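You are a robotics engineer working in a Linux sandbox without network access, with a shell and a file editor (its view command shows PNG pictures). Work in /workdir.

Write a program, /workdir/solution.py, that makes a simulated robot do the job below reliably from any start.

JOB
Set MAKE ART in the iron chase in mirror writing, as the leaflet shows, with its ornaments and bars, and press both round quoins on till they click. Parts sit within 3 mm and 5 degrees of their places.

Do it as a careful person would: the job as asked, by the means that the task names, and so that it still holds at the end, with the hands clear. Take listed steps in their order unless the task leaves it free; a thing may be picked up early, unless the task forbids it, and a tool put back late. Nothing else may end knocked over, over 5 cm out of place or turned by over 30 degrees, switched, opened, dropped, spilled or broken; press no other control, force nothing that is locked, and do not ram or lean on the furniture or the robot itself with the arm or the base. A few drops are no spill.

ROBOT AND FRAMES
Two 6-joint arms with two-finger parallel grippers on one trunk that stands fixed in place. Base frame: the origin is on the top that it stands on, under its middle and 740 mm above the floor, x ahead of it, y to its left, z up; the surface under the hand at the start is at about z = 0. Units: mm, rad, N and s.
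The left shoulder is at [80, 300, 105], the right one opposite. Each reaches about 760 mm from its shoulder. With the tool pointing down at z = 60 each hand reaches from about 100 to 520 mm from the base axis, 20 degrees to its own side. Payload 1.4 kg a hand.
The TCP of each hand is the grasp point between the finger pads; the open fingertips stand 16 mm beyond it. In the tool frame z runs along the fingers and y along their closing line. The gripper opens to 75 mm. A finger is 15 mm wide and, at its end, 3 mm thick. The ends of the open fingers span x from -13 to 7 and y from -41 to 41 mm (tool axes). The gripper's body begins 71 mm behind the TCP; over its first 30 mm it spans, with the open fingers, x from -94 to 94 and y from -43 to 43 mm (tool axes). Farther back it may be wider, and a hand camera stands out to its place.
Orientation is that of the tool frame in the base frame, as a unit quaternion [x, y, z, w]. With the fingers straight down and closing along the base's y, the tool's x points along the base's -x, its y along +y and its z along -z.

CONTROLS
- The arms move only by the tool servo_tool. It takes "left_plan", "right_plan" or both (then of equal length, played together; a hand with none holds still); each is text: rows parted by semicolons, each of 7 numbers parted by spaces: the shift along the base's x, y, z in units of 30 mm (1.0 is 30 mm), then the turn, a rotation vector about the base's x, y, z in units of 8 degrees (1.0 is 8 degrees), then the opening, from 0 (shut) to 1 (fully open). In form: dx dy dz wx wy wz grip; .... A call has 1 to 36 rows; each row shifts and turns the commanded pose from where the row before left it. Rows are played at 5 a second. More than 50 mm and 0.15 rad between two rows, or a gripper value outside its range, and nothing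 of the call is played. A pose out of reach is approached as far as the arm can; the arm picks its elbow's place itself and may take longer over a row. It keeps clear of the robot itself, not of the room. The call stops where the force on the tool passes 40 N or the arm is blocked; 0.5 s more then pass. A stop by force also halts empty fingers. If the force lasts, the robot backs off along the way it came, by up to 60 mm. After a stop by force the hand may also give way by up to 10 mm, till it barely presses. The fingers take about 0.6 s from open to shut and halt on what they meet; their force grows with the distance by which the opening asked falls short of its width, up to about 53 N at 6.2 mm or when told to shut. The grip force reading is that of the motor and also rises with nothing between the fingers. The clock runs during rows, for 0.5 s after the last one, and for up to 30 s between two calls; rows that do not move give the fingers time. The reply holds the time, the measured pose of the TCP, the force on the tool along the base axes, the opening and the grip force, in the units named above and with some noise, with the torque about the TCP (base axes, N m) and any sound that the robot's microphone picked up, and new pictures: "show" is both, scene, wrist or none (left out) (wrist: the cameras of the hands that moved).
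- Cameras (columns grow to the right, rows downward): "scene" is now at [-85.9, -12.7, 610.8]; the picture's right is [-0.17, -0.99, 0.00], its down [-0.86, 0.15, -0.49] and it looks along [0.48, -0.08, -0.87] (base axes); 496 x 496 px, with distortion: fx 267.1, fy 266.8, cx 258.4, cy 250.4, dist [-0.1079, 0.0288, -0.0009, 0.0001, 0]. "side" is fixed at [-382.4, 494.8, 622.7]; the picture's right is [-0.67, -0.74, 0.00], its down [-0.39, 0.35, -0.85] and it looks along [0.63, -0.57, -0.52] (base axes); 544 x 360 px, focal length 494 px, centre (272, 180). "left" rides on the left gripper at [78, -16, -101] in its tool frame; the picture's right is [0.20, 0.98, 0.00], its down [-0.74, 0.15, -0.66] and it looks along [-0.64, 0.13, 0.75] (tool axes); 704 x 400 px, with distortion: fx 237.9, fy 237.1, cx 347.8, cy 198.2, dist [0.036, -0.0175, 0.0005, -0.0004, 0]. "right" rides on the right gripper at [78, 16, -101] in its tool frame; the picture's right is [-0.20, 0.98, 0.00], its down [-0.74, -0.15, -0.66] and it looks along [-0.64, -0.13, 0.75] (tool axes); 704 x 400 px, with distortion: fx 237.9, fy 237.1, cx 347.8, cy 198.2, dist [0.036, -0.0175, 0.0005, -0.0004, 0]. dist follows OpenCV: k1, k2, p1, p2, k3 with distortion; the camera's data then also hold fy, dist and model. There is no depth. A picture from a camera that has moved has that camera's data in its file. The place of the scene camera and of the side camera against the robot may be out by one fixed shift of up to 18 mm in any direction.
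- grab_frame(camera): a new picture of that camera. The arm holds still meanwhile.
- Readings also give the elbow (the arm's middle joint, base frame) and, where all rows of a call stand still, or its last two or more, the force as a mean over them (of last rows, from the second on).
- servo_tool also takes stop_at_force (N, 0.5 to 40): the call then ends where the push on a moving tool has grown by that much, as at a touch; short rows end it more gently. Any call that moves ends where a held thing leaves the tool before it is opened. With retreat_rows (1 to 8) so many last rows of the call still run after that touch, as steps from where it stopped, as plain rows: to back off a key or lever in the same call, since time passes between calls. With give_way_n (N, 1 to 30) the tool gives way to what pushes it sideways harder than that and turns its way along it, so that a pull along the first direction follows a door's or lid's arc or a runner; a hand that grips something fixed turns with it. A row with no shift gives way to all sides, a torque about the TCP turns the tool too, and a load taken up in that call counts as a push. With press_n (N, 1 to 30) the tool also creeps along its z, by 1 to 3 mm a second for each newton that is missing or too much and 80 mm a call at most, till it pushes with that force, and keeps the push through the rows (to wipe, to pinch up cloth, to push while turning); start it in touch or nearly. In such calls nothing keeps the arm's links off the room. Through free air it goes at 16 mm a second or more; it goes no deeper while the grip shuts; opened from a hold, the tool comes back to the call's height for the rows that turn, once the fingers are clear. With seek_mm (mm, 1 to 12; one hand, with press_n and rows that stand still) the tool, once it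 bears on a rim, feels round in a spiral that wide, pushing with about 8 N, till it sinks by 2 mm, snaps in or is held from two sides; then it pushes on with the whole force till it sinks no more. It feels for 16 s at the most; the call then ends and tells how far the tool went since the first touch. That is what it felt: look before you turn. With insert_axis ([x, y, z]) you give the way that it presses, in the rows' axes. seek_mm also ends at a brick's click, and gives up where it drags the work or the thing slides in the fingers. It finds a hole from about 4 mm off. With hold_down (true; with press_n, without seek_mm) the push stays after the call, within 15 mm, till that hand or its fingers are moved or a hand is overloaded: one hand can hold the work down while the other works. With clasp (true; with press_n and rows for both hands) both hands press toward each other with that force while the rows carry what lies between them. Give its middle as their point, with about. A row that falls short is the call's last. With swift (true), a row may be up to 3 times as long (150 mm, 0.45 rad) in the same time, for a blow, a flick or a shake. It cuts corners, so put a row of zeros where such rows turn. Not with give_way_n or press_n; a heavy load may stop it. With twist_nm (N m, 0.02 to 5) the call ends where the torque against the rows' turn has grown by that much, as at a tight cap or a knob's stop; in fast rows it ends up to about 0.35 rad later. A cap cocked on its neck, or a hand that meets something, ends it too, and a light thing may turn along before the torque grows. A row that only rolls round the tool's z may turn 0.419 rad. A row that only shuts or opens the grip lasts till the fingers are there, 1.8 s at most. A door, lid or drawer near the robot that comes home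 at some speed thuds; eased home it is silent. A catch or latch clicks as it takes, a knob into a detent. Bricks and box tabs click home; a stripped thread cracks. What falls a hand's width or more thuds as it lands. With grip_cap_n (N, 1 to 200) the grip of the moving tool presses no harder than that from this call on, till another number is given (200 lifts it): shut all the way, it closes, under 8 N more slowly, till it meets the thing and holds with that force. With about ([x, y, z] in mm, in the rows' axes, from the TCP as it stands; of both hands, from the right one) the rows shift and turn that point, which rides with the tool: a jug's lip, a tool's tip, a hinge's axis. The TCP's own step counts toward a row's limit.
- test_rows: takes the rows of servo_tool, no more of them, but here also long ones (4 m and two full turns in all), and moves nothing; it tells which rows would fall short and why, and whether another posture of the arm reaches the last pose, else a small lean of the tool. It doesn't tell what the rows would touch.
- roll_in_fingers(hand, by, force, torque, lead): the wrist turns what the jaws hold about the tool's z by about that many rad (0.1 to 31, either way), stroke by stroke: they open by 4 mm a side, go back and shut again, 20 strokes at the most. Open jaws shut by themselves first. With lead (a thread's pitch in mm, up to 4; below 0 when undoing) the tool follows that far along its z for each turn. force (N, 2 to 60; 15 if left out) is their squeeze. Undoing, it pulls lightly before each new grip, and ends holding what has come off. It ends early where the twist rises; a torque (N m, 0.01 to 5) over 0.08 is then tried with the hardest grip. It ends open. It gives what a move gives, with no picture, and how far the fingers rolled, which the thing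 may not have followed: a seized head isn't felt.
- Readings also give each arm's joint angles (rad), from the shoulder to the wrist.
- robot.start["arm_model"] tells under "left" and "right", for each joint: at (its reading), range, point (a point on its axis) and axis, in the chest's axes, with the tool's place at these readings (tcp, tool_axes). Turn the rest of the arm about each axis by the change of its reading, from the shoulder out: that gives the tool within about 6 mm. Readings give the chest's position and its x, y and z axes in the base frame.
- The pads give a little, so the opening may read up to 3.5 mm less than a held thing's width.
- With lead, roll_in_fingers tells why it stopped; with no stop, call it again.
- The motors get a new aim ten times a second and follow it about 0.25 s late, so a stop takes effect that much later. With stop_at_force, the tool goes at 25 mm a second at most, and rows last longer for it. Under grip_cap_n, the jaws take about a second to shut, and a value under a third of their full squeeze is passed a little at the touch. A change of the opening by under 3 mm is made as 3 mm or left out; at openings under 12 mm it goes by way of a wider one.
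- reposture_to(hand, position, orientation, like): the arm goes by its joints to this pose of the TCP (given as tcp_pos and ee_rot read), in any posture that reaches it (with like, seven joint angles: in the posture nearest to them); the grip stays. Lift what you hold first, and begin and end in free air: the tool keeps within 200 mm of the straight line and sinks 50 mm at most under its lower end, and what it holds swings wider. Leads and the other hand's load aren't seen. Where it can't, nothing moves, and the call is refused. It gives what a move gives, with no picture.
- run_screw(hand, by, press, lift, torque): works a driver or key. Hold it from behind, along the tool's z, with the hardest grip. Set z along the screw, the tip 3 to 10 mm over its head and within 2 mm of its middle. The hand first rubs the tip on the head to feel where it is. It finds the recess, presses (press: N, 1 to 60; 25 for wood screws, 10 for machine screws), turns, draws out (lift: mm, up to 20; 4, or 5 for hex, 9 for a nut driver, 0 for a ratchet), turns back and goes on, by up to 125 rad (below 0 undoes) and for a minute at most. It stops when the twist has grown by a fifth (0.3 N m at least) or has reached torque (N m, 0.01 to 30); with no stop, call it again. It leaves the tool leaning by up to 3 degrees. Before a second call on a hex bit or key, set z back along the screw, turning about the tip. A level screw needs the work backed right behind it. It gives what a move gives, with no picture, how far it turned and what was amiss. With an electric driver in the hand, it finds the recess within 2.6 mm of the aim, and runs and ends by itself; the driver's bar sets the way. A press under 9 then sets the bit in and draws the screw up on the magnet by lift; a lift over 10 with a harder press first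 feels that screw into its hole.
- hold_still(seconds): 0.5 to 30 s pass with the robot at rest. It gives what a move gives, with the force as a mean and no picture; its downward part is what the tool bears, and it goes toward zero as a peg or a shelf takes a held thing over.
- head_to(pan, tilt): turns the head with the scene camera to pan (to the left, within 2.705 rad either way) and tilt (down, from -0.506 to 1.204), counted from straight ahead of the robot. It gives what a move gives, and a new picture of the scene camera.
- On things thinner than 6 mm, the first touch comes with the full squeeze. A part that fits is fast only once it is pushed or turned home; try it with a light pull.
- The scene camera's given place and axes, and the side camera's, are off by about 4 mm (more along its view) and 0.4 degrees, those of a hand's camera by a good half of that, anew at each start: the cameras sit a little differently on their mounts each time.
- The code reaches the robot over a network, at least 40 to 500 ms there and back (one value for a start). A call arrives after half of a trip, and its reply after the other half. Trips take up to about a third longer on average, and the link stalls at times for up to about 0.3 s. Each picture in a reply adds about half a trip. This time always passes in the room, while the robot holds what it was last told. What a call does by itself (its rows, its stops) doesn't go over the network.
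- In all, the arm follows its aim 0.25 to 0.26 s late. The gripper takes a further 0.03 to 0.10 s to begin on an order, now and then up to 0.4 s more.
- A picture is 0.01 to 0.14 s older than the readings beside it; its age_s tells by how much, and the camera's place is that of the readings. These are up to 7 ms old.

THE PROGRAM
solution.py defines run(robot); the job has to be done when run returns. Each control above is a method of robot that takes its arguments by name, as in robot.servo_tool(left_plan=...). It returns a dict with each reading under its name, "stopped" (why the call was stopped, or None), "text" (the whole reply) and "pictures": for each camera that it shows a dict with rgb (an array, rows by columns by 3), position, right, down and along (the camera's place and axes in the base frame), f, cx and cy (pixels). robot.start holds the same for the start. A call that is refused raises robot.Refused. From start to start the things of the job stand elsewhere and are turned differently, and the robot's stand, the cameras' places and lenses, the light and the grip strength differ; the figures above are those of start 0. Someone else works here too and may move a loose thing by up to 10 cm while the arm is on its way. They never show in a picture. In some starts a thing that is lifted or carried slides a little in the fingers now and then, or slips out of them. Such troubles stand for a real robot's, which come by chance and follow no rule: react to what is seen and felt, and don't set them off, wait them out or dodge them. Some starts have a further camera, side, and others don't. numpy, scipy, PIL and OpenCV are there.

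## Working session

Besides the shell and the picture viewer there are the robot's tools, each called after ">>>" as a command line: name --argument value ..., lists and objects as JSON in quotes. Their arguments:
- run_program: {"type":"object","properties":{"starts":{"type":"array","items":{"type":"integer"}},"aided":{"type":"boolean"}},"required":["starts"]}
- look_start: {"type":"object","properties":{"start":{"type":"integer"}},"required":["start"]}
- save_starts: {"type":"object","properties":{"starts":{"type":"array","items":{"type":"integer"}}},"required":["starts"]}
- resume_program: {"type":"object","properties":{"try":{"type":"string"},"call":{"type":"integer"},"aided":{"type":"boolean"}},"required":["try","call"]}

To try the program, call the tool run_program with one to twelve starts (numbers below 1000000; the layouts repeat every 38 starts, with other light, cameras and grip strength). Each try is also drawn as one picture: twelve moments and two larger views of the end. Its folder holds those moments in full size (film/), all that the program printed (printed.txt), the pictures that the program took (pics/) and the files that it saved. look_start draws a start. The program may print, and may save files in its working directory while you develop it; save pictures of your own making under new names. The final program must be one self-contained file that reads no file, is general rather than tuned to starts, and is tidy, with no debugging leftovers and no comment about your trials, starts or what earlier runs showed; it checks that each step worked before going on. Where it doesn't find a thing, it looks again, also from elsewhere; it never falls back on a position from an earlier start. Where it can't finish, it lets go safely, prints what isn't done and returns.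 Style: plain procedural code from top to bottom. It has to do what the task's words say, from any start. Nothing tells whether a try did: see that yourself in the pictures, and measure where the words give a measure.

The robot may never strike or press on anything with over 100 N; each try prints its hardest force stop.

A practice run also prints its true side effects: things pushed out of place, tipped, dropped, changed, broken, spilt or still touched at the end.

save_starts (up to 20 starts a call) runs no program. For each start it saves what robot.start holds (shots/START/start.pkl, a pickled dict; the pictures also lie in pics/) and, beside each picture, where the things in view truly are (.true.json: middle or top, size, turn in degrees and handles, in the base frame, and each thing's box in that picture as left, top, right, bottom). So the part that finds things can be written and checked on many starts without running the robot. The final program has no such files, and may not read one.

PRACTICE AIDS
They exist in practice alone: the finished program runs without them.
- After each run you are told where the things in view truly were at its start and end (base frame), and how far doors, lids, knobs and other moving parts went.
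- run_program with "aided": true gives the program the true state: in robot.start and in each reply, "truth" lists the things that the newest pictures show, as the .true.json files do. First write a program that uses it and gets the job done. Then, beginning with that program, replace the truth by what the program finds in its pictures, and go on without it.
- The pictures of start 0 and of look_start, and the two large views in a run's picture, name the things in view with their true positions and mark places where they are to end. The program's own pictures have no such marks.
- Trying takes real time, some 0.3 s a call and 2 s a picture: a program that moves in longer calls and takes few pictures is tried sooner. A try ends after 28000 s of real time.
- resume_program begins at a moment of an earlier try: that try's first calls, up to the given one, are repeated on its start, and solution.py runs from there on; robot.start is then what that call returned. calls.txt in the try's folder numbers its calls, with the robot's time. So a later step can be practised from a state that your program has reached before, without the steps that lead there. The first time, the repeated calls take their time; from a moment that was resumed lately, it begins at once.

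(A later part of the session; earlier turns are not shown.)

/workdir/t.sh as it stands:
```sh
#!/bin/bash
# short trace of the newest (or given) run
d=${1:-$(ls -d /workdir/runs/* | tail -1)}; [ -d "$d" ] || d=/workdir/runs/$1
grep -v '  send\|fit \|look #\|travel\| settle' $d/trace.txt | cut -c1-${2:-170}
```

```bash
cd /workdir; cat src/30_edges.py src/60_look.py
```

```text
# ---------------------------------------------------------------- fitting a thing's edges to a picture

def view_of(picture):
    U, _, Vt = np.linalg.svd(np.array([picture['right'], picture['down'], picture['along']]).T)
    K = np.array([[picture['f'], 0, picture['cx']], [0, picture.get('fy', picture['f']), picture['cy']], [0, 0, 1]])
    rgb = picture['rgb'].astype(np.float32)
    return Record(pose=frame(U @ Vt, picture['position']), K=K, rgb=rgb, free=np.ones(rgb.shape[:2], np.uint8),
                  dist=np.array(picture.get('dist', np.zeros(5)), float))


def pixels(view, points):
    """Pixel places of points given in the camera's frame."""
    depth = np.maximum(points[..., 2], 1e-3)
    x, y = points[..., 0] / depth, points[..., 1] / depth
    k1, k2, p1, p2, k3 = view.dist
    r = np.minimum(x * x + y * y, 3.6)
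    u, v = x * k + 2 * p1 * x * y + p2 * (r + 2 * x * x), y * k + 2 * p2 * x * y + p1 * (r + 2 * y * y)
    return np.clip(np.stack([view.K[0, 0] * u + view.K[0, 2], view.K[1, 1] * v + view.K[1, 2]], -1), -9999, 9999)


def sample(image, uv, how=cv2.INTER_LINEAR):
    uv = uv.astype(np.float32)
    return cv2.remap(image, uv[..., 0], uv[..., 1], how, borderValue=0)


def line(a, b, step, trim=1.5):
    """Rows of point and direction along an edge."""
    a, b = np.array(a, float), np.array(b, float)
    length = np.linalg.norm(b - a)
    count = max(1, int(round((length - 2 * trim) / step)))
    places = trim + (length - 2 * trim) * (np.arange(count) + .5) / count
    return np.c_[a + places[:, None] * (b - a) / length, np.tile((b - a) / length, (count, 1))]


def corners(x, y, z):
    return [(x, y, z), (-x, y, z), (-x, -y, z), (x, -y, z)]


def outline(points, step):
    return np.vstack([line(a, b, step) for a, b in zip(points, points[1:] + points[:1])
                      if np.linalg.norm(np.subtract(a, b)) > 3.5])


def circle(x, y, z, radius, count):
    a = np.arange(count) * 2 * np.pi / count
    return np.c_[x + radius * np.cos(a), y + radius * np.sin(a), 0 * a + z, -np.sin(a), np.cos(a), 0 * a]


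def glyph_mask(kind):
    """The glyph on a grid of 0.2 mm that spans 60 mm."""
    return cv2.fillPoly(np.zeros((301, 301), np.uint8),
                        [np.rint((np.array(p) + 30) * 5).astype(np.int32) for p in GLYPHS[kind]], 1)


def edges_of(kind, eye):
    """The edges of a thing that an eye sees, both in the thing's frame."""
    if kind == 'chase':
        edges = np.vstack([outline(corners(*OUTER, WALL_TOP), 3), outline(corners(*OUTER, 0), 12),
                           outline(corners(*INNER, WALL_TOP), 3)])
        return edges[~hidden(eye, edges[:, :3], chase_boxes(np.eye(4)))]
    x, y, z = np.array(SIZE[kind]) * (.5, .5, 1)
    if kind == 'quoin':
        toward, spread = np.arctan2(eye[1], eye[0]), np.arccos(min(1., x / np.hypot(*eye[:2])))
        top, foot = circle(0, 0, z, x - .3, 48), circle(0, 0, 0, QUOIN_FOOT, 32)
        flanks = [line((x * np.cos(a), x * np.sin(a), 8), (x * np.cos(a), x * np.sin(a), z), 1.5)
                  for a in (toward - spread, toward + spread)]
        return np.vstack([top, foot[foot[:, :2] @ eye[:2] > QUOIN_FOOT * (x + .35 * eye[2])]] + flanks)
    step = 2 if kind in GLYPHS else 2.5
    top, foot = corners(x, y, z), corners(x, y, 0)
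    edges = np.vstack([outline(top, step), outline(foot, step)] + [line(a, b, step) for a, b in zip(top, foot)])
    edges = edges[~hidden(eye, edges[:, :3], [part_box(kind, np.eye(4))])]
    if kind not in GLYPHS:
        return edges
    glyph = np.vstack([outline([(*p, GLYPH_TOP) for p in shape], step) for shape in GLYPHS[kind]])
    glyph[(eye[0] - glyph[:, 0]) * glyph[:, 4] > (eye[1] - glyph[:, 1]) * glyph[:, 3], 2] = z
    outward = np.r_[np.full(len(edges), -1.2), np.full(len(glyph), 1.2)][:, None]
    edges, mask = np.vstack([edges, glyph]), glyph_mask(kind)
    beside = edges[:, :2] + outward * np.c_[edges[:, 4], -edges[:, 3]]
    covered = np.zeros(len(edges), bool)
    for height in np.linspace(z, GLYPH_TOP, 3):
        on_ray = beside + (eye[:2] - beside) * np.maximum(height - edges[:, 2:3], 0) / (eye[2] - edges[:, 2:3])
        cell = np.clip(np.rint((on_ray + 30) * 5).astype(int), 0, 300)
        covered |= (mask[cell[:, 1], cell[:, 0]] > 0) & (edges[:, 2] > z - .1)
    return edges[~covered]


def finger_edges(opening):
    edges = []
    for side in (-1, 1):
        p = FINGER * (1, side, 1) + (0, side * opening / 2, 0)
        edges += [line(p[0], p[1], 1, 2), line(p[1], p[2], 1, .8), line(p[3], p[4], 1, .8),
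                  line(p[4], p[5], 1.5, 2), line(p[5], p[6], 1.5, 2)]
    return np.vstack(edges)


def mask_gripper(view, mount, opening):
    """Marks the gripper's own pixels as not free."""
    hulls = [np.array([(x, y, z) for x, z in ((11, -58), (-60, -58), (11, -150), (-60, -150)) for y in (-45, 45)])]
    for side in (-1, 1):
        tip = np.vstack([FINGER[1:6], [(6.5, 0, -12.5), (-29, 0, -12.5), (-29, 5, -12.5)]])
        root = np.array([(6.5, 0, -12.5), (6.5, 7.5, -12.5), (-29, 0, -12.5), (8, 26, -52), (8, 26, -75),
                         (8, 0, -75), (-70, 0, -58), (-60, 26, -75)])
        hulls += [p * (1, side, 1) + (0, side * opening / 2, 0) for p in (tip, root)]
    for hull in hulls:
        uv = np.rint(pixels(view, apply(inv(mount), hull))).astype(np.int32)
        cv2.fillConvexPoly(view.free, cv2.convexHull(uv), 0)
    view.free = cv2.erode(view.free, np.ones((5, 5), np.uint8))


def probe_edges(view, pose, edges, reach):
    """For each edge point: how a twist of the pose moves it across its edge, and the contrast along that way."""
    points = edges[:, :3]
    uv = pixels(view, apply(pose, points))
    tangent = pixels(view, apply(pose, points + edges[:, 3:])) - uv
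    tangent /= np.linalg.norm(tangent, axis=1, keepdims=True) + 1e-9
    normal = tangent[:, ::-1] * (1, -1)
    steps = np.diag([1e-2] * 3 + [1e-4] * 3)
    slopes = np.stack([((pixels(view, apply(nudged(pose, s), points)) - uv) * normal).sum(1) / s.sum()
                       for s in steps], 1)
    across = np.arange(-reach - 3, reach + 3.01, .5)
    grid = uv[:, None] + across[None, :, None] * normal[:, None]
    colours = np.mean([sample(view.rgb, grid + s * tangent[:, None], cv2.INTER_CUBIC)
                       for s in (-1.5, -.5, .5, 1.5)], 0)
    inside = ((grid > 4) & (grid < np.array(view.free.shape[::-1]) - 5)).all(2)
    free = (sample(view.free, grid, cv2.INTER_NEAREST) > 0) & inside & (apply(pose, points)[:, 2:] > 20)
    change = 2 * np.linalg.norm(gaussian_filter1d(colours, 1.6, axis=1, order=1), axis=2)
    contrast = free * change / (np.linalg.norm(gaussian_filter1d(colours, 3, axis=1), axis=2) + 40)
    return slopes, across[6:-6], contrast[:, 6:-6], free[:, 6:-6]


def fit_edges(view, guess, doubt, visible):
    """Fits a pose in the camera's frame. doubt is the covariance of the guess; visible(pose) gives the edges."""
    scales = np.linalg.cholesky(doubt + 1e-12 * np.eye(6))
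    u, random = np.zeros(6), np.random.default_rng(0)
    failed = Record(pose=guess, twist=np.zeros(6), doubt=doubt, share=0., count=0)
    for spread in (1, .4, .15):
        pose = nudged(guess, scales @ u)
        edges = visible(pose)
        if len(edges) < 8:
            return failed
        slopes, _, _, free = probe_edges(view, pose, edges, 4)
        if free.any(1).sum() < 8:
            return failed
        reach = 3 * spread * np.percentile(np.linalg.norm(slopes @ scales, axis=1)[free.any(1)], 80)
        if reach < 2:
            break
        reach = int(np.clip(reach, 4, 70))
        slopes, across, contrast, free = probe_edges(view, pose, edges, reach)
        used = free.any(1)
        A, contrast, free = slopes[used] @ scales, contrast[used], free[used]
        peaks = np.clip((contrast * (contrast >= maximum_filter1d(contrast, 5, axis=1)) - .008) / .04, 0, 1)
        mean, cov = np.zeros(6), np.eye(6) * spread ** 2
        for _ in range(9):
            tries = np.vstack([mean, random.multivariate_normal(mean, cov, 2000)])
            blur = max(2., .4 * np.sqrt(np.median(((A @ cov) * A).sum(1))))
            reward = np.where(free, np.minimum(gaussian_filter1d(peaks, blur, axis=1) * blur * 2.507, 1), .3)
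            cell = np.clip(np.rint((tries @ A.T + reach) * 2).astype(int), 0, len(across) - 1)
            score = reward[np.arange(len(A)), cell].sum(1) - .5 * ((tries + u) ** 2).sum(1)
            best = tries[np.argsort(-score)[:50]]
            mean, cov = best[:16].mean(0), 1.3 * np.cov(best.T) + 1e-8 * np.eye(6)
        u = u + mean
    for reach, noise in ((4, 1.5), (3, 1.), (2, .6), (2, .4)):
        pose = nudged(guess, scales @ u)
        edges = visible(pose)
        if len(edges) < 8:
            return failed
        slopes, across, contrast, free = probe_edges(view, pose, edges, reach)
        A, middle = slopes @ scales, contrast[:, 1:-1]
        is_peak = (middle > contrast[:, :-2]) & (middle >= contrast[:, 2:]) & free[:, :-2] & free[:, 2:]
        merit = is_peak * np.minimum(middle, .08) * np.exp(-(across[1:-1] / reach) ** 2)
        k, i = merit.argmax(1) + 1, np.arange(len(A))
        before, peak, after = contrast[i, k - 1], contrast[i, k], contrast[i, k + 1]
        found = across[k] + np.clip(.25 * (before - after) / np.minimum(before - 2 * peak + after, -1e-9), -1, 1)
        trust, step = np.clip((peak - .008) / .04, 0, 1) * (merit.max(1) > 0), np.zeros(6)
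        for _ in range(5):
            weight = trust / (1 + ((found - A @ step) / noise) ** 2) ** 2
            information = (A.T * weight) @ A + np.eye(6)
            step = np.linalg.solve(information, (A.T * weight) @ found - u)
        u = u + step
    count = int(((np.abs(found - A @ step) < 1) & (trust > .1)).sum())
    return Record(pose=nudged(guess, scales @ u), twist=scales @ u, count=count,
                  doubt=scales @ np.linalg.inv(information) @ scales.T,
                  share=count / max(1, free[:, len(across) // 2].sum()))


def fit_thing(view, kind, guess, doubt, covers=()):
    """Fits a thing's pose in the base frame; covers are boxes in the frame of the guess that may hide it."""
    to_camera = inv(view.pose) @ guess

    def visible(pose):
        edges = edges_of(kind, inv(pose)[:3, 3])
        if kind == 'chase':
            return edges[~hidden(inv(pose)[:3, 3], edges[:, :3], covers)]
        return edges[~hidden(inv(to_camera)[:3, 3], apply(inv(to_camera) @ pose, edges[:, :3]), covers)]

    fit = fit_edges(view, to_camera, doubt, visible)
    fit.pose = view.pose @ fit.pose
    return fit


def spread_of(*sigmas):
    return np.diag(np.square(sigmas))


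# ---------------------------------------------------------------- looking, and learning the arms' errors from it
# job.belief holds the offsets of both arms' joints, the error of the scene camera's pose, and x, y and turn of
# the chase; job.doubt is its covariance. Each look at the chase improves both.

SCENE, CHASE = slice(12, 18), slice(18, 21)
FIRST_DOUBT = np.r_[[.04, .015, .015, .04, .04, .04] * 2, [8, 8, 8, .006, .006, .006], [15, 15, .08]]
SLOP = spread_of(.6, .6, .6, .004, .004, .003)


def camera_pose(view, belief):
    if view.arm is None:
        return frame(rot(belief[SCENE][3:]) @ view.told[:3, :3], view.told[:3, 3] + belief[SCENE][:3])
    return fk(view.arm.hand, view.joints + belief[view.arm.slots]) @ view.arm.mount


def look(job, arm):
    reply = send(job, arm, [], still=1, show='wrist')
    view = view_of(reply['pictures'][arm.hand])
    view.arm, view.joints = arm, arm.q + arm.play
    view.pose = camera_pose(view, job.belief)
    mask_gripper(view, arm.mount, arm.opening + (0 if arm.load is None else 2))
    trace('look', job, arm, view, reply)  #D
    return view


def scene_view(job, reply):
    view = view_of(reply['pictures']['scene'])
    view.arm, view.told = None, view.pose
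    view.pose = camera_pose(view, job.belief)
    trace('look', job, None, view, reply)  #D
    return view


def find_mount(job, arm):
    """Measures where the hand's camera sits, from the fingers in its picture."""
    for opening in (75, 55, 65):
        set_opening(job, arm, opening)
        view = view_of(job.robot.grab_frame(camera=arm.hand)['pictures'][arm.hand])
        edges = finger_edges(arm.opening)
        fit = fit_edges(view, inv(arm.mount), spread_of(2.5, 2, 2.5, .002, .002, .002), lambda pose: edges)
        if fit.share > .7:
            arm.mount = inv(fit.pose)
            return
    raise GiveUp('the %s camera does not show its fingers' % arm.hand)


def belief_slopes(job, view, pose_for):
    """How the pose of a thing, as this camera sees it, changes with the belief."""
    seen = inv(camera_pose(view, job.belief)) @ pose_for(job.belief)
    steps = np.diag(FIRST_DOUBT * 1e-3)
    return np.stack([twist_between(seen, inv(camera_pose(view, job.belief + s)) @ pose_for(job.belief + s)) / s.sum()
                     for s in steps], 1)


def covers_for(job, view, pose, without=None):
    """The parts that may hide a thing at that pose, as boxes in its frame."""
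    covers = []
    for part in job.parts:
        if part is not without and (not part.held or view.arm is not None and part is view.arm.load):
            at = view.pose @ inv(view.arm.mount) @ part.in_hand if part.held else pose_of(job, part)
            if np.linalg.norm(at[:2, 3] - pose[:2, 3]) < 200:
                into, low, high = part_box(part.kind, inv(pose) @ at)
                covers.append((into, low - (.3, .3, 0), high + (.3, .3, 1.5)))
    return covers


def see_chase(job, view):
    """Measures the chase in a picture and learns from it. Tells whether it was there."""
    slopes = belief_slopes(job, view, lambda belief: flat(*belief[CHASE]))
    doubt = slopes @ job.doubt @ slopes.T + SLOP
    guess = flat(*job.belief[CHASE])
    fit = fit_thing(view, 'chase', guess, doubt, covers_for(job, view, job.chase))
    trace('fit', job, view, 'chase', fit, doubt)  #D
    if fit.share < (.55 if view.arm is None else .7) or fit.count < 35:
        return False
    gain = job.doubt @ slopes.T @ np.linalg.inv(doubt)
    job.belief = job.belief + gain @ fit.twist
    job.doubt = job.doubt - gain @ (doubt - fit.doubt) @ gain.T
    seen = inv(view.pose) @ fit.pose
    view.pose = camera_pose(view, job.belief)
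    job.chase = view.pose @ seen
    return True


def chase_may_have_moved(job, by):
    job.doubt[CHASE, CHASE] += spread_of(by, by, by / 120)


def see_loose(job, view, part, within):
    """Measures a part that lies on the table. Tells whether it was there."""
    slopes = belief_slopes(job, view, lambda belief: part.pose)
    doubt = slopes @ job.doubt @ slopes.T + spread_of(within, within, 1.2, .006, .006, within / 30)
    covers = covers_for(job, view, part.pose, part) + chase_boxes(inv(part.pose) @ job.chase)
    fit = fit_thing(view, part.kind, part.pose, doubt, covers)
    trace('fit', job, view, part.kind, fit, doubt)  #D
    if fit.share < .55 or fit.count < 20:
        return False
    part.pose = fit.pose
    return True


def see_seated(job, view, part, within):
    """Measures a part that lies in the chase, which was measured in the same picture."""
    guess = job.chase @ part.seat
    covers = covers_for(job, view, guess, part) + chase_boxes(inv(part.seat))[:4]
    doubt = spread_of(within, within, .25, .003, .003, within / max(SIZE[part.kind]) * 1.2)
    fit = fit_thing(view, part.kind, guess, doubt, covers)
    trace('fit', job, view, part.kind, fit, doubt)  #D
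    if fit.share < .5 or fit.count < 15:
        return False
    part.seat = levelled(inv(job.chase) @ fit.pose, FLOOR)
    return True


def see_held(job, view, part):
    """Measures how a part sits between the fingers."""
    hand = view.pose @ inv(view.arm.mount)
    to_part = np.kron(np.eye(2), part.in_hand[:3, :3].T)
    for doubt in (spread_of(1.5, .4, 1.5, .01, .03, .01), spread_of(5, .4, 5, .01, .15, .01)):
        fit = fit_thing(view, part.kind, hand @ part.in_hand, to_part @ doubt @ to_part.T)
        trace('fit', job, view, part.kind, fit, doubt)  #D
        if fit.share > .55 and fit.count >= 15:
            part.in_hand = inv(hand) @ fit.pose
            return True
    return False


def look_pose(job, arm, point, height=130., turn=0., ahead=.36):
    """A pose from which the hand's camera sees a point well, or None. turn is counted from straight outward;
    ahead is the angle from the way of the fingers at which the camera has the point."""
    outward = np.arctan2(*(point[:2] - BASE[arm.hand][:2])[::-1])
    options = sorted((2.5 * abs(angle - ahead) + 2 * abs(lean) + abs(other) + abs(up) / 60, angle, lean, other, up)
                     for angle in (ahead, .18, .55) for lean in (0, .2, .4, .6, -.25, -.5) for up in (0, 50, -35, 100)
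                     for other in (0, -.5, .5, -1, 1, -1.5, 1.5))
    poses = []
    for _, angle, lean, other, up in options:
        pose = tool((0, 0, max(height + up, 60)), 0, lean)
        eye = apply(pose, MOUNT[arm.hand][1])
        poses.append(flat(*point[:2], outward + turn + other) @ shift(-eye[0] - eye[2] * np.tan(lean + angle), 0, 0) @ pose)
    balls, boxes = hand_balls(arm.hand, 75), obstacles(job, arm, point) + job.tins
    for pose, fits in zip(poses, reachable(job, arm, poses, .06)):
        if fits and clearance([pose], balls, boxes) > 15:
            return pose
    return None


def look_at(job, arm, point, **how):
    """Takes the hand to where it sees a point, and looks. Gives None if it can't get there."""
    rise(job, arm)
    pose = look_pose(job, arm, point, **how)
    return look(job, arm) if pose is not None and travel(job, arm, pose) else None
```

```bash
cd /workdir; cat src/70_find.py src/80_plan.py
```

```text
# ---------------------------------------------------------------- finding the chase, the leaflet and the parts

GROUND = np.stack(np.meshgrid(np.arange(-200., 801, 10), np.arange(-850., 851, 10), 0., indexing='ij'), -1)[:, :, 0]
LEAFLET = frame(rot([np.radians(58), 0, 0]))   # the sheet's plane, from the middle of its lower edge
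TOUCH = np.ones((3, 3), np.uint8)


def sort_colours(view):
    """Sorts a picture's pixels by their colour against the table's, the bluest of its large bright areas."""
    logs = np.log(cv2.GaussianBlur(view.rgb, (0, 0), .8) + 10)
    some = logs[::4, ::4][view.free[::4, ::4] > 0]
    some = some[some[:, 1] > np.percentile(some[:, 1], 90) - .6]
    order = np.argsort(some[:, 2] - some[:, 0])
    logs -= np.median(some[order[int(.82 * len(order)):int(.96 * len(order))]], 0)
    light, warm, red = logs[..., 0], logs[..., 0] - logs[..., 2], logs[..., 0] - logs[..., 1]
    colours = {'table': (abs(warm) < .11) & (abs(red) < .1) & (light > -.8),
               'iron': (abs(warm - .23) < .12) & (abs(red - .13) < .07) & (light > -.8) & (light < .1),
               'paper': (abs(warm - .25) < .17) & ((red > .11) | (view.rgb[..., 0] > 240)) & (light > .05),
               'block': (warm > .5) & (red > .35 * warm) & (red < .51 * warm),
               'long bar': (warm > .65) & (red > .52 * warm) & (red < .68 * warm),
               'side bar': warm < -.35,
               'quoin': (warm > .8) & (red > .15 * warm) & (red < .34 * warm),
               'diamond': (warm > .7) & (red > .68 * warm),
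               'tree': red < .3 * warm - .2,
               'relief': np.exp(light - np.maximum(0, red - .35)),
               'seen': np.ones_like(light)}
    view.colours = {name: (mask * view.free).astype(np.float32) for name, mask in colours.items()}


def colour_at(view, points, *names):
    """How much of these colours the view shows at points of the base frame, given as rows and columns."""
    if not hasattr(view, 'colours'):
        sort_colours(view)
    uv = pixels(view, apply(inv(view.pose), points))
    return [sample(view.colours[name], uv) for name in names]


def search_flat(score, low, high):
    """The x, y and turn within a range that score best. score takes a stack of poses."""
    random = np.random.default_rng(1)
    tries, spread = random.uniform(low, high, (12000, 3)), np.array([20, 20, .12])
    for _ in range(8):
        poses = np.tile(np.eye(4), (len(tries), 1, 1))
        poses[:, :3, :3], poses[:, :2, 3] = Rotation.from_euler('z', tries[:, 2:]).as_matrix(), tries[:, :2]
        scores = np.concatenate([score(some) for some in np.array_split(poses, len(poses) // 1000)])
        best = tries[np.argsort(-scores)[:25]]
        tries, spread = np.vstack([best, np.repeat(best, 40, 0) + random.normal(size=(1000, 3)) * spread]), .65 * spread
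    return best[0], scores.max()


def shown_share(views, poses, points, name):
    """For each pose, the share of its points that the views show in a colour."""
    placed = np.einsum('pij,nj->pni', poses[:, :3, :3], points) + poses[:, None, :3, 3]
    return np.mean([colour_at(view, placed, name)[0].mean(1) for view in views], 0)


def find_chase(job, views):
    """Finds the chase in the scene camera's pictures, up to a half turn. Tells whether it did."""
    rim = outline(corners(OUTER[0] - 7, OUTER[1] - 7, WALL_TOP), 20)[:, :3]
    around = outline(corners(OUTER[0] + 14, OUTER[1] + 14, 4), 22)[:, :3]
    middle = outline(corners(45, 35, FLOOR), 40)[:, :3]
    place, score = search_flat(
        lambda poses: shown_share(views, poses, rim, 'iron') + shown_share(views, poses, around, 'table')
        - shown_share(views, poses, np.vstack([rim, middle]), 'table'), (50, -500, 0), (600, 500, np.pi))
    trace('say', job, 'chase found', place, score)  #D
    place[2] = job.belief[CHASE][2] + wrap(place[2] - job.belief[CHASE][2], np.pi)
    job.belief[CHASE], job.chase = place, flat(*place)
    job.doubt[CHASE], job.doubt[:, CHASE] = 0, 0
    job.doubt[CHASE, CHASE] = np.diag(FIRST_DOUBT[CHASE] ** 2)
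    return score > .9 and any([see_chase(job, view) for view in views])


def pin_signs(view, chase):
    """How much more the view shows pins where this pose of the chase has them than where a half turn has."""
    signs = []
    for pose in (chase, chase @ flat(0, 0, np.pi)):
        for (x, y), along in zip(PINS, ((0, 1, 0), (1, 0, 0))):
            points = np.array([[(x, y, z) + step * np.array(along) for z in (6, 9, 12, 15, 17)]
                               for step in np.arange(-14, 15, 2)])
            shade, seen = colour_at(view, apply(pose, points), 'relief', 'seen')
            shade = np.log(shade + .05)
            bump = np.abs(shade[4:-4] - (shade[:-8] + shade[8:]) / 2).mean(1)
            signs.append(bump[1:-1].max() if seen.min() > .99 else np.nan)
    return np.nansum(np.subtract(signs[:2], signs[2:]))


def find_leaflet(job, views):
    """Finds the leaflet, and notes it, the wall behind it and the strip with the tins as things in the way."""
    def sheet(x, y, step):
        return apply(LEAFLET, outline(corners(x, y, 0), step)[:, :3] + (0, 156, 0))

    edge, within, around = sheet(205, 151, 30), sheet(120, 70, 40), sheet(218, 164, 30)
    before = line((-200, -14, 0), (200, -14, 0), 25)[:, :3]
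    place, score = search_flat(
        lambda poses: shown_share(views, poses, np.vstack([edge, within]), 'paper')
        - shown_share(views, poses, around, 'paper') - shown_share(views, poses, edge, 'table')
        + .4 * shown_share(views, poses, before, 'table'),
        (200, -600, -2.7), (800, 600, -.45))
    trace('say', job, 'leaflet found', place, score)  #D
    if score < .55:
        return False
    pose = flat(*place)
    job.furniture = [box(pose @ LEAFLET, (-218, -10, -100), (218, 320, 6)), box(pose, (-2000, 185, 0), (2000, 900, 900))]
    job.tins = [box(pose, (-2000, 50, 0), (2000, 185, 58))]
    return True


def block_templates():
    """Each block's face at each turn, on a grid of 1.5 mm: kinds and turns, the face, and its bare wood."""
    grid = np.stack(np.meshgrid(*[np.arange(-19, 20) * 1.5] * 2, indexing='ij'), -1)
    names, faces, woods = [], [], []
    for kind in GLYPHS:
        glyph = cv2.GaussianBlur(glyph_mask(kind).astype(np.float32), (0, 0), 6)
        for yaw in np.arange(48) * np.pi / 24:
            local = grid @ rot([0, 0, yaw])[:2, :2]
            names.append((kind, yaw))
            faces.append((np.abs(local) < np.array(SIZE[kind][:2]) / 2 - .3).all(-1).ravel())
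            woods.append(1 - sample(glyph, (local + 30) * 5).ravel())
    return names, np.array(faces, np.float32), np.array(woods, np.float32)


TEMPLATES = block_templates()


def read_block(view, near):
    """The kind, pose and merit of the block that fits best about a point of its underside."""
    names, faces, woods = TEMPLATES
    grid = np.stack(np.meshgrid(*[np.arange(-33, 34) * 1.5] * 2, 22., indexing='ij'), -1)[:, :, 0] + near
    relief, table, seen, red, green = [
        np.lib.stride_tricks.sliding_window_view(image, (39, 39)).reshape(29 * 29, -1)
        for image in colour_at(view, grid, 'relief', 'table', 'seen', 'diamond', 'tree')]
    weights = faces / faces.sum(1, keepdims=True)
    pattern = woods - (weights * woods).sum(1, keepdims=True)
    pattern /= np.sqrt((weights * pattern ** 2).sum(1, keepdims=True))
    spread = np.sqrt(np.maximum(relief ** 2 @ weights.T - (relief @ weights.T) ** 2, .01))
    merit = relief @ (weights * pattern).T / spread - (table + 3 * (1 - seen)) @ weights.T
    for kind, colour in (('diamond', red), ('tree', green)):
        wanted = np.array([name[0] == kind for name in names])
        shown = np.minimum(colour @ weights.T / .08, 1)
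        merit -= .3 * np.abs(shown - wanted)
    at, which = np.unravel_index(merit.argmax(), merit.shape)
    x, y = near[:2] + 1.5 * (np.array(divmod(at, 29)) - 14)
    return names[which][0], flat(x, y, names[which][1], near[2]), merit.max()


def sightings(view, level=0.):
    """The kind, rough pose and merit of each part that a hand's camera shows well, lying at that level."""
    grid = np.stack(np.meshgrid(*[np.arange(-110, 111) * 3.] * 2, 0., indexing='ij'), -1)[:, :, 0]
    steep = np.linalg.norm(grid, axis=2) < 1.6 * (view.pose[2, 3] - level)
    grid += (*view.pose[:2, 3], level)
    wood = cv2.GaussianBlur(colour_at(view, grid + (0, 0, 16), 'block')[0], (0, 0), 4)
    peaks = (wood > .15) & (wood == cv2.dilate(wood, np.ones((9, 9)))) & steep & (cv2.blur(wood, (41, 41)) < .45)
    found = [read_block(view, near) for near in grid[peaks]]
    for kind in ('long bar', 'side bar', 'quoin'):
        mask = (colour_at(view, grid + (0, 0, .65 * SIZE[kind][2]), kind)[0] > .5).astype(np.uint8)
        count, labels = cv2.connectedComponents(cv2.morphologyEx(mask, cv2.MORPH_CLOSE, TOUCH))
        for points in (grid[labels == k] for k in range(1, count) if steep[labels == k].mean() > .5):
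            _, sizes, axes = np.linalg.svd(points[:, :2] - points[:, :2].mean(0), full_matrices=False)
            length, width = np.resize(sizes, 2) * np.sqrt(12 / len(points))
            if abs(length - SIZE[kind][0]) < 17 and 8 < width < 36:
                found.append((kind, flat(*points[:, :2].mean(0), np.arctan2(*axes[0, ::-1]), level), .8))
    return sorted((sighting for sighting in found if sighting[2] > .67), key=lambda sighting: -sighting[2])


def new_part(kind, pose):
    """seat is its pose in the chase once it lies there, and place the number of its place in the form."""
    return Record(kind=kind, pose=pose, seat=None, place=None, held=False, relayed=False, done=False, merit=0.,
                  failed=[], pushes=[])


def loose_parts(job, kind=None):
    return [part for part in job.parts if part.seat is None and not part.held and kind in (None, part.kind)]


def note_ground(job, view):
    job.bare |= colour_at(view, GROUND, 'table')[0] > .9


def table_top(job):
    """Which points of the ground lie on the table."""
    bare = cv2.morphologyEx(job.bare.astype(np.uint8), cv2.MORPH_OPEN, np.ones((5, 5), np.uint8))
    return cv2.fillConvexPoly(np.zeros_like(bare), cv2.convexHull(cv2.findNonZero(bare)), 1) > 0


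def note_parts(job, view, without=None):
    """Adds the loose parts that a hand's camera shows to those that are known."""
    note_ground(job, view)
    for kind, pose, merit in sightings(view):
        twins = [part for part in job.parts
                 if not part.held and np.linalg.norm(pose_of(job, part)[:2, 3] - pose[:2, 3]) < 22]
        if any(part is without or part.seat is not None or part.merit >= merit and part.kind != kind
               for part in twins) or \
                hidden(view.pose[:3, 3], pose[None, :3, 3], job.furniture)[0]:
            continue
        known, seen = job.parts, new_part(kind, pose)
        job.parts = [other for other in known if not any(other is twin for twin in twins)]
        if see_loose(job, view, seen, 4.):
            part = next((twin for twin in twins if twin.kind == kind), seen)
            turn = min(turns_of(kind), key=lambda turn: abs(yaw_of(inv(part.pose) @ seen.pose @ turn)))
            part.pose, part.merit = seen.pose @ turn, max(merit, part.merit)
            job.parts.append(part)
        else:
            job.parts = known


def scene_views(job, pans):
    return [scene_view(job, job.robot.head_to(pan=float(pan), tilt=1.1)) for pan in pans]


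def survey(job, found):
    """Takes pictures with the scene camera, in more and more directions, till found(job, views) holds."""
    pan = job.robot.start['head pan, tilt'][0]
    for pans in ((pan,), (pan + .35, pan - .35), (.7, 0, -.7)):
        views = scene_views(job, pans)
        if found(job, views):
            return views
    raise GiveUp('the scene camera does not show the chase or the leaflet')


def find_chase_again(job):
    for arm in job.arms.values():
        park(job, arm)
    survey(job, find_chase)
    job.chase_lost = False


def calibrate(job, hand):
    """Looks at the chase from several sides, which shows the offsets of the arm's joints. Gives the good views."""
    sights = []
    for x, y, height, turn in ((0, 0, 150, 0), (0, 0, 90, 1.1), (0, 0, 90, -1.1), (-60, 0, 70, 0), (0, 60, 120, .5),
                               (0, -60, 70, -.5), (40, 0, 130, 0), (-40, 40, 160, -.8), (-40, -40, 160, .8)):
        view = look_at(job, use(job, hand), job.chase[:3, 3] + (x, y, 0), height=height, turn=turn)
        if view is not None and see_chase(job, view):
            sights.append((view, job.chase))
        elif view is not None:
            find_chase_again(job)
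        if len(sights) == 5:
            break
    return sights


def lacking(job):
    """The kinds of which fewer parts are known than the form needs."""
    kinds = [place[0] for place in PLACES]
    return [kind for kind in SIZE if sum(part.kind == kind for part in job.parts) < kinds.count(kind)]


def search_table(job):
    """Looks for the parts that are lacking: first where the scene camera shows colour, then where it shows nothing."""
    for arm in job.arms.values():
        park(job, arm)
    job.bare[:] = False
    interest = np.ones(job.bare.shape, np.float32)
    for view in scene_views(job, (.7, -.7, 0)):
        note_ground(job, view)
        coloured = sum(colour_at(view, GROUND + (0, 0, 12), 'block', 'long bar', 'side bar', 'quoin'))
        behind = hidden(view.pose[:3, 3], GROUND.reshape(-1, 3), job.furniture).reshape(coloured.shape)
        interest = np.maximum(interest, 300 * coloured * ~behind * (cv2.blur(coloured, (11, 11)) < .4))
    nearness = {hand: np.linalg.norm(GROUND[..., :2] - BASE[hand][:2], axis=2) for hand in HANDS}
    interest *= table_top(job) & (np.minimum(*nearness.values()) < 680) & (GROUND[..., 0] > -50)
    for _ in range(40):
        interest[job.bare & (interest <= 1) | (distances(GROUND + (0, 0, 8), obstacles(job)) < 16)] = 0
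        dense = cv2.GaussianBlur(interest, (0, 0), 3.5)
        if not lacking(job) or dense.max() < .12:
            return
        cell = np.unravel_index(np.argmax(dense * (1 + 3 * (nearness[job.hand] < 420))), dense.shape)
        point = GROUND[cell]
        for hand in sorted(HANDS, key=lambda hand: nearness[hand][cell] - 60 * (hand == job.hand)):
            if look_pose(job, job.arms[hand], point) is not None:
                view = look_at(job, use(job, hand), point)
                if view is not None:
                    note_parts(job, view)
                    break
        interest[np.linalg.norm(GROUND - point, axis=2) < 50] = 0


# ---------------------------------------------------------------- choosing grips

HOVER = 34.   # how far over a grip or a place the hand stops to look
TIP_HEIGHT = {'long bar': 3.5, 'side bar': 3.5, 'quoin': 8.}   # of the fingertips over a part's underside; blocks: 7
SHUT = finger_points(0)


def grips_for(kind):
    """Ways to hold a part. pose is the tool's pose in the part's frame."""
    grips, count = [], 16 if kind == 'quoin' else 4 if kind in GLYPHS else 2
    for yaw in np.arange(count) * 2 * np.pi / count:
        length, width = SIZE[kind][:2] if abs(np.cos(yaw)) > .5 else SIZE[kind][1::-1]
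        for lean in np.radians((0, 8, 16, 24, 32, 40, -10, -20, -30, -38)):
            places = (0, -22, 22, -34, 34, -46, 46) if length > 50 else (0,)
            if kind in GLYPHS and abs(lean) > .5:
                places = (0, np.sign(lean) * (8 - length / 2))
            for along in places:
                pose = flat(0, 0, yaw) @ tool((along, 0, 0), 0, lean) @ shift(1.5, 0, -8)
                pose = raised(pose, TIP_HEIGHT.get(kind, 7.) - apply(pose, SHUT)[:, 2].min())
                cost = (lean / .3) ** 2 * (1 if lean > 0 else 2) + (3.5 * along / length) ** 2
                grips.append(Record(pose=pose, width=width, cost=cost))
    return grips


def turns_of(kind):
    """The turns about the upright that leave a part as it was."""
    count = 16 if kind == 'quoin' else 2 if kind in HALF_TURN_ALIKE else 1
    return [flat(0, 0, 2 * np.pi * k / count) for k in range(count)]


def strain(job, arm, poses):
    """A cost for working at each pose: nothing with room in all joints, and infinite out of reach."""
    poses = np.array(poses)
    room = np.minimum(*[joint_room(ik(arm.hand, raised(poses, up)) - job.belief[arm.slots]) for up in (0, HOVER)])
    foot = foot_room(arm.hand, poses)
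    cost = 3 * np.maximum(0, 1 - room / .3) ** 2 + 10 * np.maximum(0, 1 - foot / 18) ** 2
    return np.where((room > .05) & (foot > -8), cost, np.inf)


def room_on_way_down(pose, balls, boxes):
    return clearance([raised(pose, up) for up in (0, 6, 14, HOVER)], balls, boxes)


def opening_for(job, arm, part, grip, pose):
    """The widest useful opening with which the hand gets down to a part at that pose, or None."""
    goal = pose @ grip.pose
    boxes = obstacles(job, arm, goal[:3, 3], part)
    for extra, need in ((20, 6), (14, 4), (9, 2), (6, 1)):
        balls = hand_balls(arm.hand, grip.width + extra)
        if lowest(goal, balls[balls[:, 3] > 0]) > 6 and room_on_way_down(goal, balls, boxes) > need:
            return grip.width + extra
    return None


def drop_for(job, arm, part, in_hand, width, seat):
    """Where to set a part down, short of its seat, so that it and the fingers have room. Gives seat and room."""
    goal = job.chase @ seat @ inv(in_hand)
    boxes, hand = obstacles(job, arm, goal[:3, 3], part), hand_balls(arm.hand, width + 3)
    if part.kind == 'quoin':
        return seat, room_on_way_down(goal, hand, boxes)
    balls = np.vstack([hand, part_balls(part.kind, in_hand)])
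    boxes = [b for b in boxes if clearance([goal], balls, [b]) < 25]
    offsets = np.array([(-x, -y, 0) for x in (4, 5.5, 7, 8.5, 10, 12, 15) for y in (4, 5.5, 7, 8.5, 10, 12, 15)])
    points = apply(goal, balls[:, :3]) + (offsets @ job.chase[:3, :3].T)[:, None]
    rooms = np.minimum(*[(distances(points + (0, 0, up), boxes) - balls[:, 3]).min(1) for up in (0, 9)])
    best = np.argmax(np.minimum(rooms, 4.5) + offsets.sum(1) / 10)
    return shift(*offsets[best]) @ seat, rooms[best]


def ways_to_pick(job, part):
    """The grips with which the arms can take a part from where it lies, cheapest first."""
    ways, grips, pose = [], grips_for(part.kind), pose_of(job, part)
    for arm in job.arms.values():
        for number, cost in enumerate(strain(job, arm, [pose @ grip.pose for grip in grips])):
            grip = grips[number]
            opening = opening_for(job, arm, part, grip, pose) if cost < np.inf else None
            if opening:
                ways.append(Record(arm=arm, grip=grip, number=number, opening=opening, seat=None, spot=None,
                                   cost=cost + grip.cost + (20 - opening + grip.width) ** 2 / 60
                                   + .3 * (arm.hand != job.hand) + 4 * part.failed.count((arm.hand, number))))
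    return sorted(ways, key=lambda way: way.cost)


def ways_to_set(job, part, seat):
    """The grips with which the arms can set a part in its seat, cheapest first."""
    ways, grips, rooms = [], grips_for(part.kind), {}
    for arm in job.arms.values():
        for turn in turns_of(part.kind):
            for number, cost in enumerate(strain(job, arm, [job.chase @ seat @ turn @ grip.pose for grip in grips])):
                grip = grips[number]
                key = arm.hand, np.rint(100 * turn @ grip.pose).astype(int).tobytes()
                if cost < np.inf and key not in rooms:
                    rooms[key] = drop_for(job, arm, part, inv(grip.pose), grip.width, seat @ turn)[1]
                if cost < np.inf and rooms[key] > 1:
                    ways.append(Record(arm=arm, grip=grip, number=number, seat=seat @ turn,
                                       cost=cost + max(0, 3 - rooms[key])))
    return sorted(ways, key=lambda way: way.cost + way.grip.cost)


def free_spots(job, part):
    """Poses on the table with room round them for a part."""
    clear = cv2.erode(table_top(job).astype(np.uint8), np.ones((15, 15), np.uint8)) > 0
    points = GROUND[::3, ::3][(clear & job.bare)[::3, ::3]]
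    points = points[(points[:, 0] > 100) & (points[:, 0] < 500) & (np.abs(points[:, 1]) < 480)]
    spots = np.array([flat(x, y, yaw) for x, y, _ in points for yaw in np.arange(12) * np.pi / 6]).reshape(-1, 4, 4)
    along = np.array([(k * (SIZE[part.kind][0] - 14) / 4, 0, 5, 1) for k in range(-2, 3)])
    points = np.einsum('pij,nj->pni', spots, along)[..., :3]
    return spots[distances(points, obstacles(job, without=part) + job.tins).min(1) > 48]


def plan_relay(job, part, picks, sets):
    """The cheapest way to lay a part on the table so that a second grip takes it to its seat, or None."""
    spots = free_spots(job, part)
    if not (len(spots) and picks and sets):
        return None
    picks, sets = picks[:16], sets[:16 * len(turns_of(part.kind)):len(turns_of(part.kind))]
    first = np.array([way.cost + strain(job, way.arm, spots @ way.grip.pose) for way in picks])
    second = np.array([way.cost + way.grip.cost + strain(job, way.arm, spots @ way.grip.pose) for way in sets])
    carried = sum(np.linalg.norm(spots[:, :2, 3] - T[:2, 3], axis=1) for T in (pose_of(job, part), job.chase))
    costs = first.min(0) + second.min(0) + carried / 500
    for k in np.argsort(costs)[:min(200, np.isfinite(costs).sum())]:
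        ways = picks[first[:, k].argmin()], sets[second[:, k].argmin()]
        if all(opening_for(job, way.arm, part, way.grip, spots[k]) == way.grip.width + 20 for way in ways):
            return Record(**dict(vars(ways[0]), spot=spots[k], cost=costs[k] + 2.5))
    return None


def plan_for(job, part, seat):
    """The cheapest way to get a part to its seat, with one grip or by way of the table, or None."""
    picks, sets = ways_to_pick(job, part), ways_to_set(job, part, seat)
    taking = {(way.arm.hand, way.number): way for way in picks}
    plans = [Record(**dict(vars(pick), seat=way.seat, cost=pick.cost + way.cost))
             for way in sets for pick in [taking.get((way.arm.hand, way.number))] if pick]
    if not plans or min(plan.cost for plan in plans) > 3.5 and not part.relayed:
        plans.append(plan_relay(job, part, picks, sets))
    return min(filter(None, plans), key=lambda plan: plan.cost, default=None)


def plan_push(job, part, axis, gap):
    """An arm and a pose of its shut fingers behind a part, for pushing it along the chase's x (0) or y (1)."""
    way = np.eye(3)[axis]
    size = np.array(SIZE[part.kind], float)
    own = int(abs(part.seat[axis, 1]) > .7)
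    inward = np.sign(part.seat[axis, own]) * np.eye(3)[own]
    top, options = FLOOR + size[2], []
    for yaw, cost in ((90, 0), (-90, 0), (180, .5), (120, 1), (-120, 1), (150, 1.5), (-150, 1.5), (65, 2), (-65, 2)):
        for lean in (0, .15, .3, .45, -.2):
            for side in (0, .15, -.15, .3, -.3):
                pose = tool((0, 0, 0), axis * np.pi / 2 + np.radians(yaw), lean, side)
                pose = raised(pose, top - 10 - apply(pose, SHUT)[:, 2].min())
                points = apply(pose, SHUT)
                front = (points @ way)[points[:, 2] < top + .5].max()
                tip = points[points[:, 2] < top - 7]
                if front - (tip @ way).max() > 3.5:
                    continue
                touch = tip.mean(0) * (1 - way) * (1, 1, 0) + front * way
                for along in (0, 17, -17, 27, -27) if size[1 - own] > 50 else (0,):
                    face = apply(part.seat, np.eye(3)[1 - own] * along - inward * size[own] / 2) * (1, 1, 0)
                    options.append((cost + (lean / .25) ** 2 + (side / .15) ** 2 + abs(along) / 30,
                                    shift(*(face - touch)) @ pose))
    ranked = []
    for arm in job.arms.values():
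        costs = sum(strain(job, arm, [job.chase @ shift(*(way * by)) @ pose for _, pose in options])
                    for by in (-5, gap + 6))
        ranked += [(cost + more / 2 + 1.5 * (arm.hand != job.hand), arm, pose)
                   for (cost, pose), more in zip(options, costs) if more < np.inf]
    for _, arm, pose in sorted(ranked, key=lambda option: option[0]):
        balls, boxes = hand_balls(arm.hand, 0), obstacles(job, arm, pose_of(job, part)[:3, 3], part)
        if room_on_way_down(job.chase @ shift(*(way * -5)) @ pose, balls, boxes) > 2.5 and \
                clearance([job.chase @ shift(*(way * gap)) @ pose], balls, boxes) > 1:
            return arm, pose
    return None, None
```

```bash
cd /workdir; ls runs | tail -8; ls runs/027_start3 | head -40; cat runs/027_start3/printed.txt | tail -60 | cut -c1-220; ./t.sh 027_start3 150
```

```text
026_start1
026_start4
027_start11
027_start12
027_start14
027_start3
027_start4
027_start5
calls.txt
data.pkl
film
film.png
npics.txt
pics
printed.txt
solution.py
state_0029.pkl
state_0061.pkl
state_0081.pkl
state_0094.pkl
state_0114.pkl
state_0138.pkl
state_0156.pkl
state_0181.pkl
state_0202.pkl
state_0225.pkl
state_0230.pkl
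state_0235.pkl
state_0259.pkl
state_0273.pkl
state_0290.pkl
state_0314.pkl
state_0328.pkl
state_0351.pkl
state_0365.pkl
state_0384.pkl
state_0407.pkl
state_0425.pkl
state_0449.pkl
state_0473.pkl
state_0486.pkl
state_0504.pkl
state_0531.pkl
state_0550.pkl
state_0563.pkl
state_0638.pkl
state_0742.pkl
trace.txt
Trying again: the fingers met something beside the long bar
[7 12s] chase found [307.13 124.59  -0.1 ] 2.0
[7 12s] leaflet found [546.04  76.6   -1.59] 1.2088157
[29 74s] pins [0.19 0.54 0.59 0.4  0.4  0.57 0.35 0.13 0.76 0.16 0.2 ] belief [ 22.91  -0.72   6.64  49.19 -13.34  -9.43   7.76  13.57  -3.44  36.53  
[29 74s] leaflet found [543.19  76.42  -1.58] 1.2077479
[29 74s] STATE 0 M
[45 115s] PLAN M left 2.71 42 62 5.92 [220. 290.]
[61 148s] STATE 0 M
[61 148s] PLAN M left 0.0 42 62 0.0 None
[81 184s] STATE 0 M
[83 186s] gaps M [-1.3   8.89] -0.0
[94 206s] gaps M [-1.06 -0.66] -0.11
[94 206s] STATE 1 A
[94 206s] PLAN A left 0.0 42 62 0.0 None
[114 246s] STATE 1 A
[116 248s] gaps A [7.12 8.7 ] 0.6
[126 266s] gaps A [ 6.61 -0.64] 0.46
[138 289s] gaps A [-0.82  1.36] 0.42
[138 289s] STATE 2 K
[138 289s] PLAN K left 0.0 33 53 0.0 None
[156 329s] STATE 2 K
[158 331s] gaps K [11.94  1.46] -0.18
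[169 351s] gaps K [-0.88  1.39] 0.57
[181 374s] gaps K [-1.9  -0.73] -0.05
[181 374s] STATE 3 E
[181 374s] PLAN E left 0.0 28 48 0.0 None
[198 407s] UNSETTLED 3.78 -0.67
[202 414s] STATE 3 E
[204 416s] gaps E [14.01  1.17] -1.74
[214 434s] gaps E [-0.58  1.85] -0.13
[225 456s] gaps E [-1.47 -0.92] -0.02
[225 456s] STATE 4 long bar
[225 456s] PLAN long bar left 0.22 14 34 0.22 None
[230 475s] TEXT servo_tool ["left hand out of reach, approached as far as the arm can: row 5 (row 5: the arm would meet the robot's body; short by 4.0
[230 475s] SETBACK the fingers met something beside the long bar
[230 475s] STATE 4 long bar
[235 484s] STATE 4 long bar
[235 484s] PLAN long bar left 0.54 14 34 0.54 None
[245 508s] UNSETTLED 1.08 4.45
[259 533s] STATE 4 long bar
[261 536s] gaps long bar [-2.5  13.37] 0.51
[273 558s] gaps long bar [-0.86 -1.42] 0.5
[273 558s] STATE 5 diamond
[273 558s] PLAN diamond left 10.95 20 40 14.29 [220. 290.]
[290 592s] STATE 5 diamond
[290 592s] PLAN diamond left 0.0 20 40 0.0 None
[314 639s] STATE 5 diamond
[316 641s] gaps diamond [11.79  1.33] -0.29
[328 663s] gaps diamond [-1.09  1.  ] 0.51
[328 663s] STATE 6 A
[328 663s] PLAN A left 0.22 34 54 0.31 None
[351 706s] STATE 6 A
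[353 709s] gaps A [12.74  1.3 ] 0.02
[365 730s] gaps A [-1.45  0.95] -0.27
[365 730s] STATE 7 R
[365 730s] PLAN R left 0.0 42 62 0.0 None
[384 768s] STATE 7 R
[386 770s] gaps R [7.78 9.95] 0.43
[397 789s] gaps R [ 7.8  -0.72] 0.22
[407 810s] gaps R [-1.46  0.98] 0.51
[407 810s] STATE 8 T
[407 810s] PLAN T left 0.0 42 62 0.0 None
[425 846s] STATE 8 T
[427 848s] gaps T [ 8.09 10.2 ] 1.01
[438 868s] gaps T [ 7.15 -0.88] 0.22
[449 890s] gaps T [-1.3   0.57] 0.08
[449 890s] STATE 9 tree
[449 890s] PLAN tree left 0.87 20 40 0.87 None
[473 934s] STATE 9 tree
[475 937s] gaps tree [13.    1.56] -0.18
[486 957s] gaps tree [-1.94  0.86] -0.3
[486 957s] STATE 10 long bar
[486 957s] PLAN long bar right 0.22 14 34 2.32 None
[504 1001s] STATE 10 long bar
[506 1004s] gaps long bar [9.36 9.31] -0.5
[520 1028s] gaps long bar [ 6.67 -0.15] -0.05
[531 1053s] gaps long bar [ 0.16 -0.14] 0.17
[531 1053s] STATE 11 side bar
[531 1053s] PLAN side bar right 1.36 14 34 1.94 None
[550 1098s] STATE 11 side bar
[552 1100s] gaps side bar [7.97 0.86] 0.23
[563 1121s] gaps side bar [-1.47  1.29] -0.67
[563 1121s] STATE 12 quoin
[563 1121s] PLAN quoin right 0.0 26 46 0.6 None
[596 1182s] quoin (-0.7, 0) [-1.31 -5.15 11.06]
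[616 1210s] quoin (-1.5, 0) [-2.27 -2.91 10.85]
[635 1236s] quoin (-0.5, 2) [-0.44 -0.41  2.29]
[636 1242s] TEXT servo_tool ['heard: snap']
[638 1245s] STATE 13 quoin
[638 1245s] PLAN quoin right 0.22 26 46 0.68 None
[663 1290s] quoin (-0.7, 0) [ 1.2   2.94 10.94]
[670 1299s] quoin (-1.5, 0) [-0.37  1.34  9.64]
[678 1310s] quoin (-0.5, 2) [ 2.35 -0.19 11.96]
[688 1324s] quoin (-0.5, -2) [-2.95 -1.38 13.32]
[700 1341s] quoin (1, 0) [-1.18 -4.06 15.06]
[712 1357s] quoin (-3, 0) [-1.07  2.1  10.67]
[720 1368s] quoin (-2, 2.5) [ 2.67  0.11 12.37]
[730 1382s] quoin (-2, -2.5) [-4.98  0.47 12.77]
[739 1395s] quoin (0, 0) [-0.16  0.42  3.98]
[740 1400s] TEXT servo_tool ['heard: snap']
[742 1404s] STATE end
```

```bash
cd /workdir; ls runs/027_start3/film; cat runs/027_start3/npics.txt; ls runs/027_start3/pics | tail -6; cat dev/lib.py; cp runs/027_start3/film.png v/f.png; python3 -c "
from PIL import Image; print(Image.open('v/f.png').size)"
```

```text
00_0s.png
01_58s.png
02_83s.png
03_143s.png
04_225s.png
05_315s.png
06_493s.png
07_641s.png
08_794s.png
09_978s.png
10_1154s.png
11_1411s.png
187793_right.json
793_right.png
796_right.json
796_right.png
798_right.json
798_right.png
import pickle,time,glob,sys,json,os
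exec(''.join(open(f).read() for f in sorted(glob.glob('/workdir/src/*.py'))))
np.set_printoptions(suppress=True,linewidth=220,precision=2)
def trace(*a): pass
def pic(run,k): return sorted([f for f in glob.glob(f'/workdir/runs/{run}/pics/*.png') if not os.path.basename(f).startswith('000_')],key=lambda f:int(os.path.basename(f).split('_')[0]))[k-1-int(open(f'/workdir/runs/{run}/npics.txt').read())]
def load_view(run,rec):
    f=pic(run,rec['call'])
    rgb=cv2.imread(f)[:,:,::-1].astype(np.float32)
    return Record(pose=rec['cam'],K=rec['K'],dist=rec['dist'],rgb=rgb,free=np.ones(rgb.shape[:2],np.uint8))
def draw(view,items,s=2):
    im=cv2.resize(view.rgb[:,:,::-1].astype(np.uint8),None,fx=s,fy=s,interpolation=cv2.INTER_CUBIC)
    for kind,pose in items:
        T=inv(view.pose)@pose;E=edges_of(kind,inv(T)[:3,3])
        for p in pixels(view,apply(T,E[:,:3])): cv2.circle(im,tuple(np.rint((p+.5)*s-.5).astype(int).tolist()),1,(0,255,0),-1)
    return im
def show(run,calls,s=2,out='/workdir/v/a.png',cols=1,crop=None):
    V=pickle.load(open(f'/workdir/runs/{run}/views.pkl','rb'));ims=[]
    for c in calls:
        R=[r for r in V if r['call']==c]
        if R: im=draw(load_view(run,R[-1]),[(r['kind'],r['pose']) for r in R],s)
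        else: im=cv2.resize(cv2.imread(pic(run,c)),None,fx=s,fy=s,interpolation=cv2.INTER_CUBIC)
        if crop: im=im[int(crop[1]*s):int(crop[3]*s),int(crop[0]*s):int(crop[2]*s)]
        ims.append(cv2.putText(np.ascontiguousarray(im),str(c),(5,22),0,.7,(0,0,255),2))
    H=max(i.shape[0] for i in ims);W=max(i.shape[1] for i in ims)
    ims=[cv2.copyMakeBorder(i,0,H-i.shape[0],0,W-i.shape[1],0) for i in ims]
    while len(ims)%cols: ims.append(ims[0]*0)
    cv2.imwrite(out,np.vstack([np.hstack(ims[i:i+cols]) for i in range(0,len(ims),cols)]))
(1280, 1000)
```

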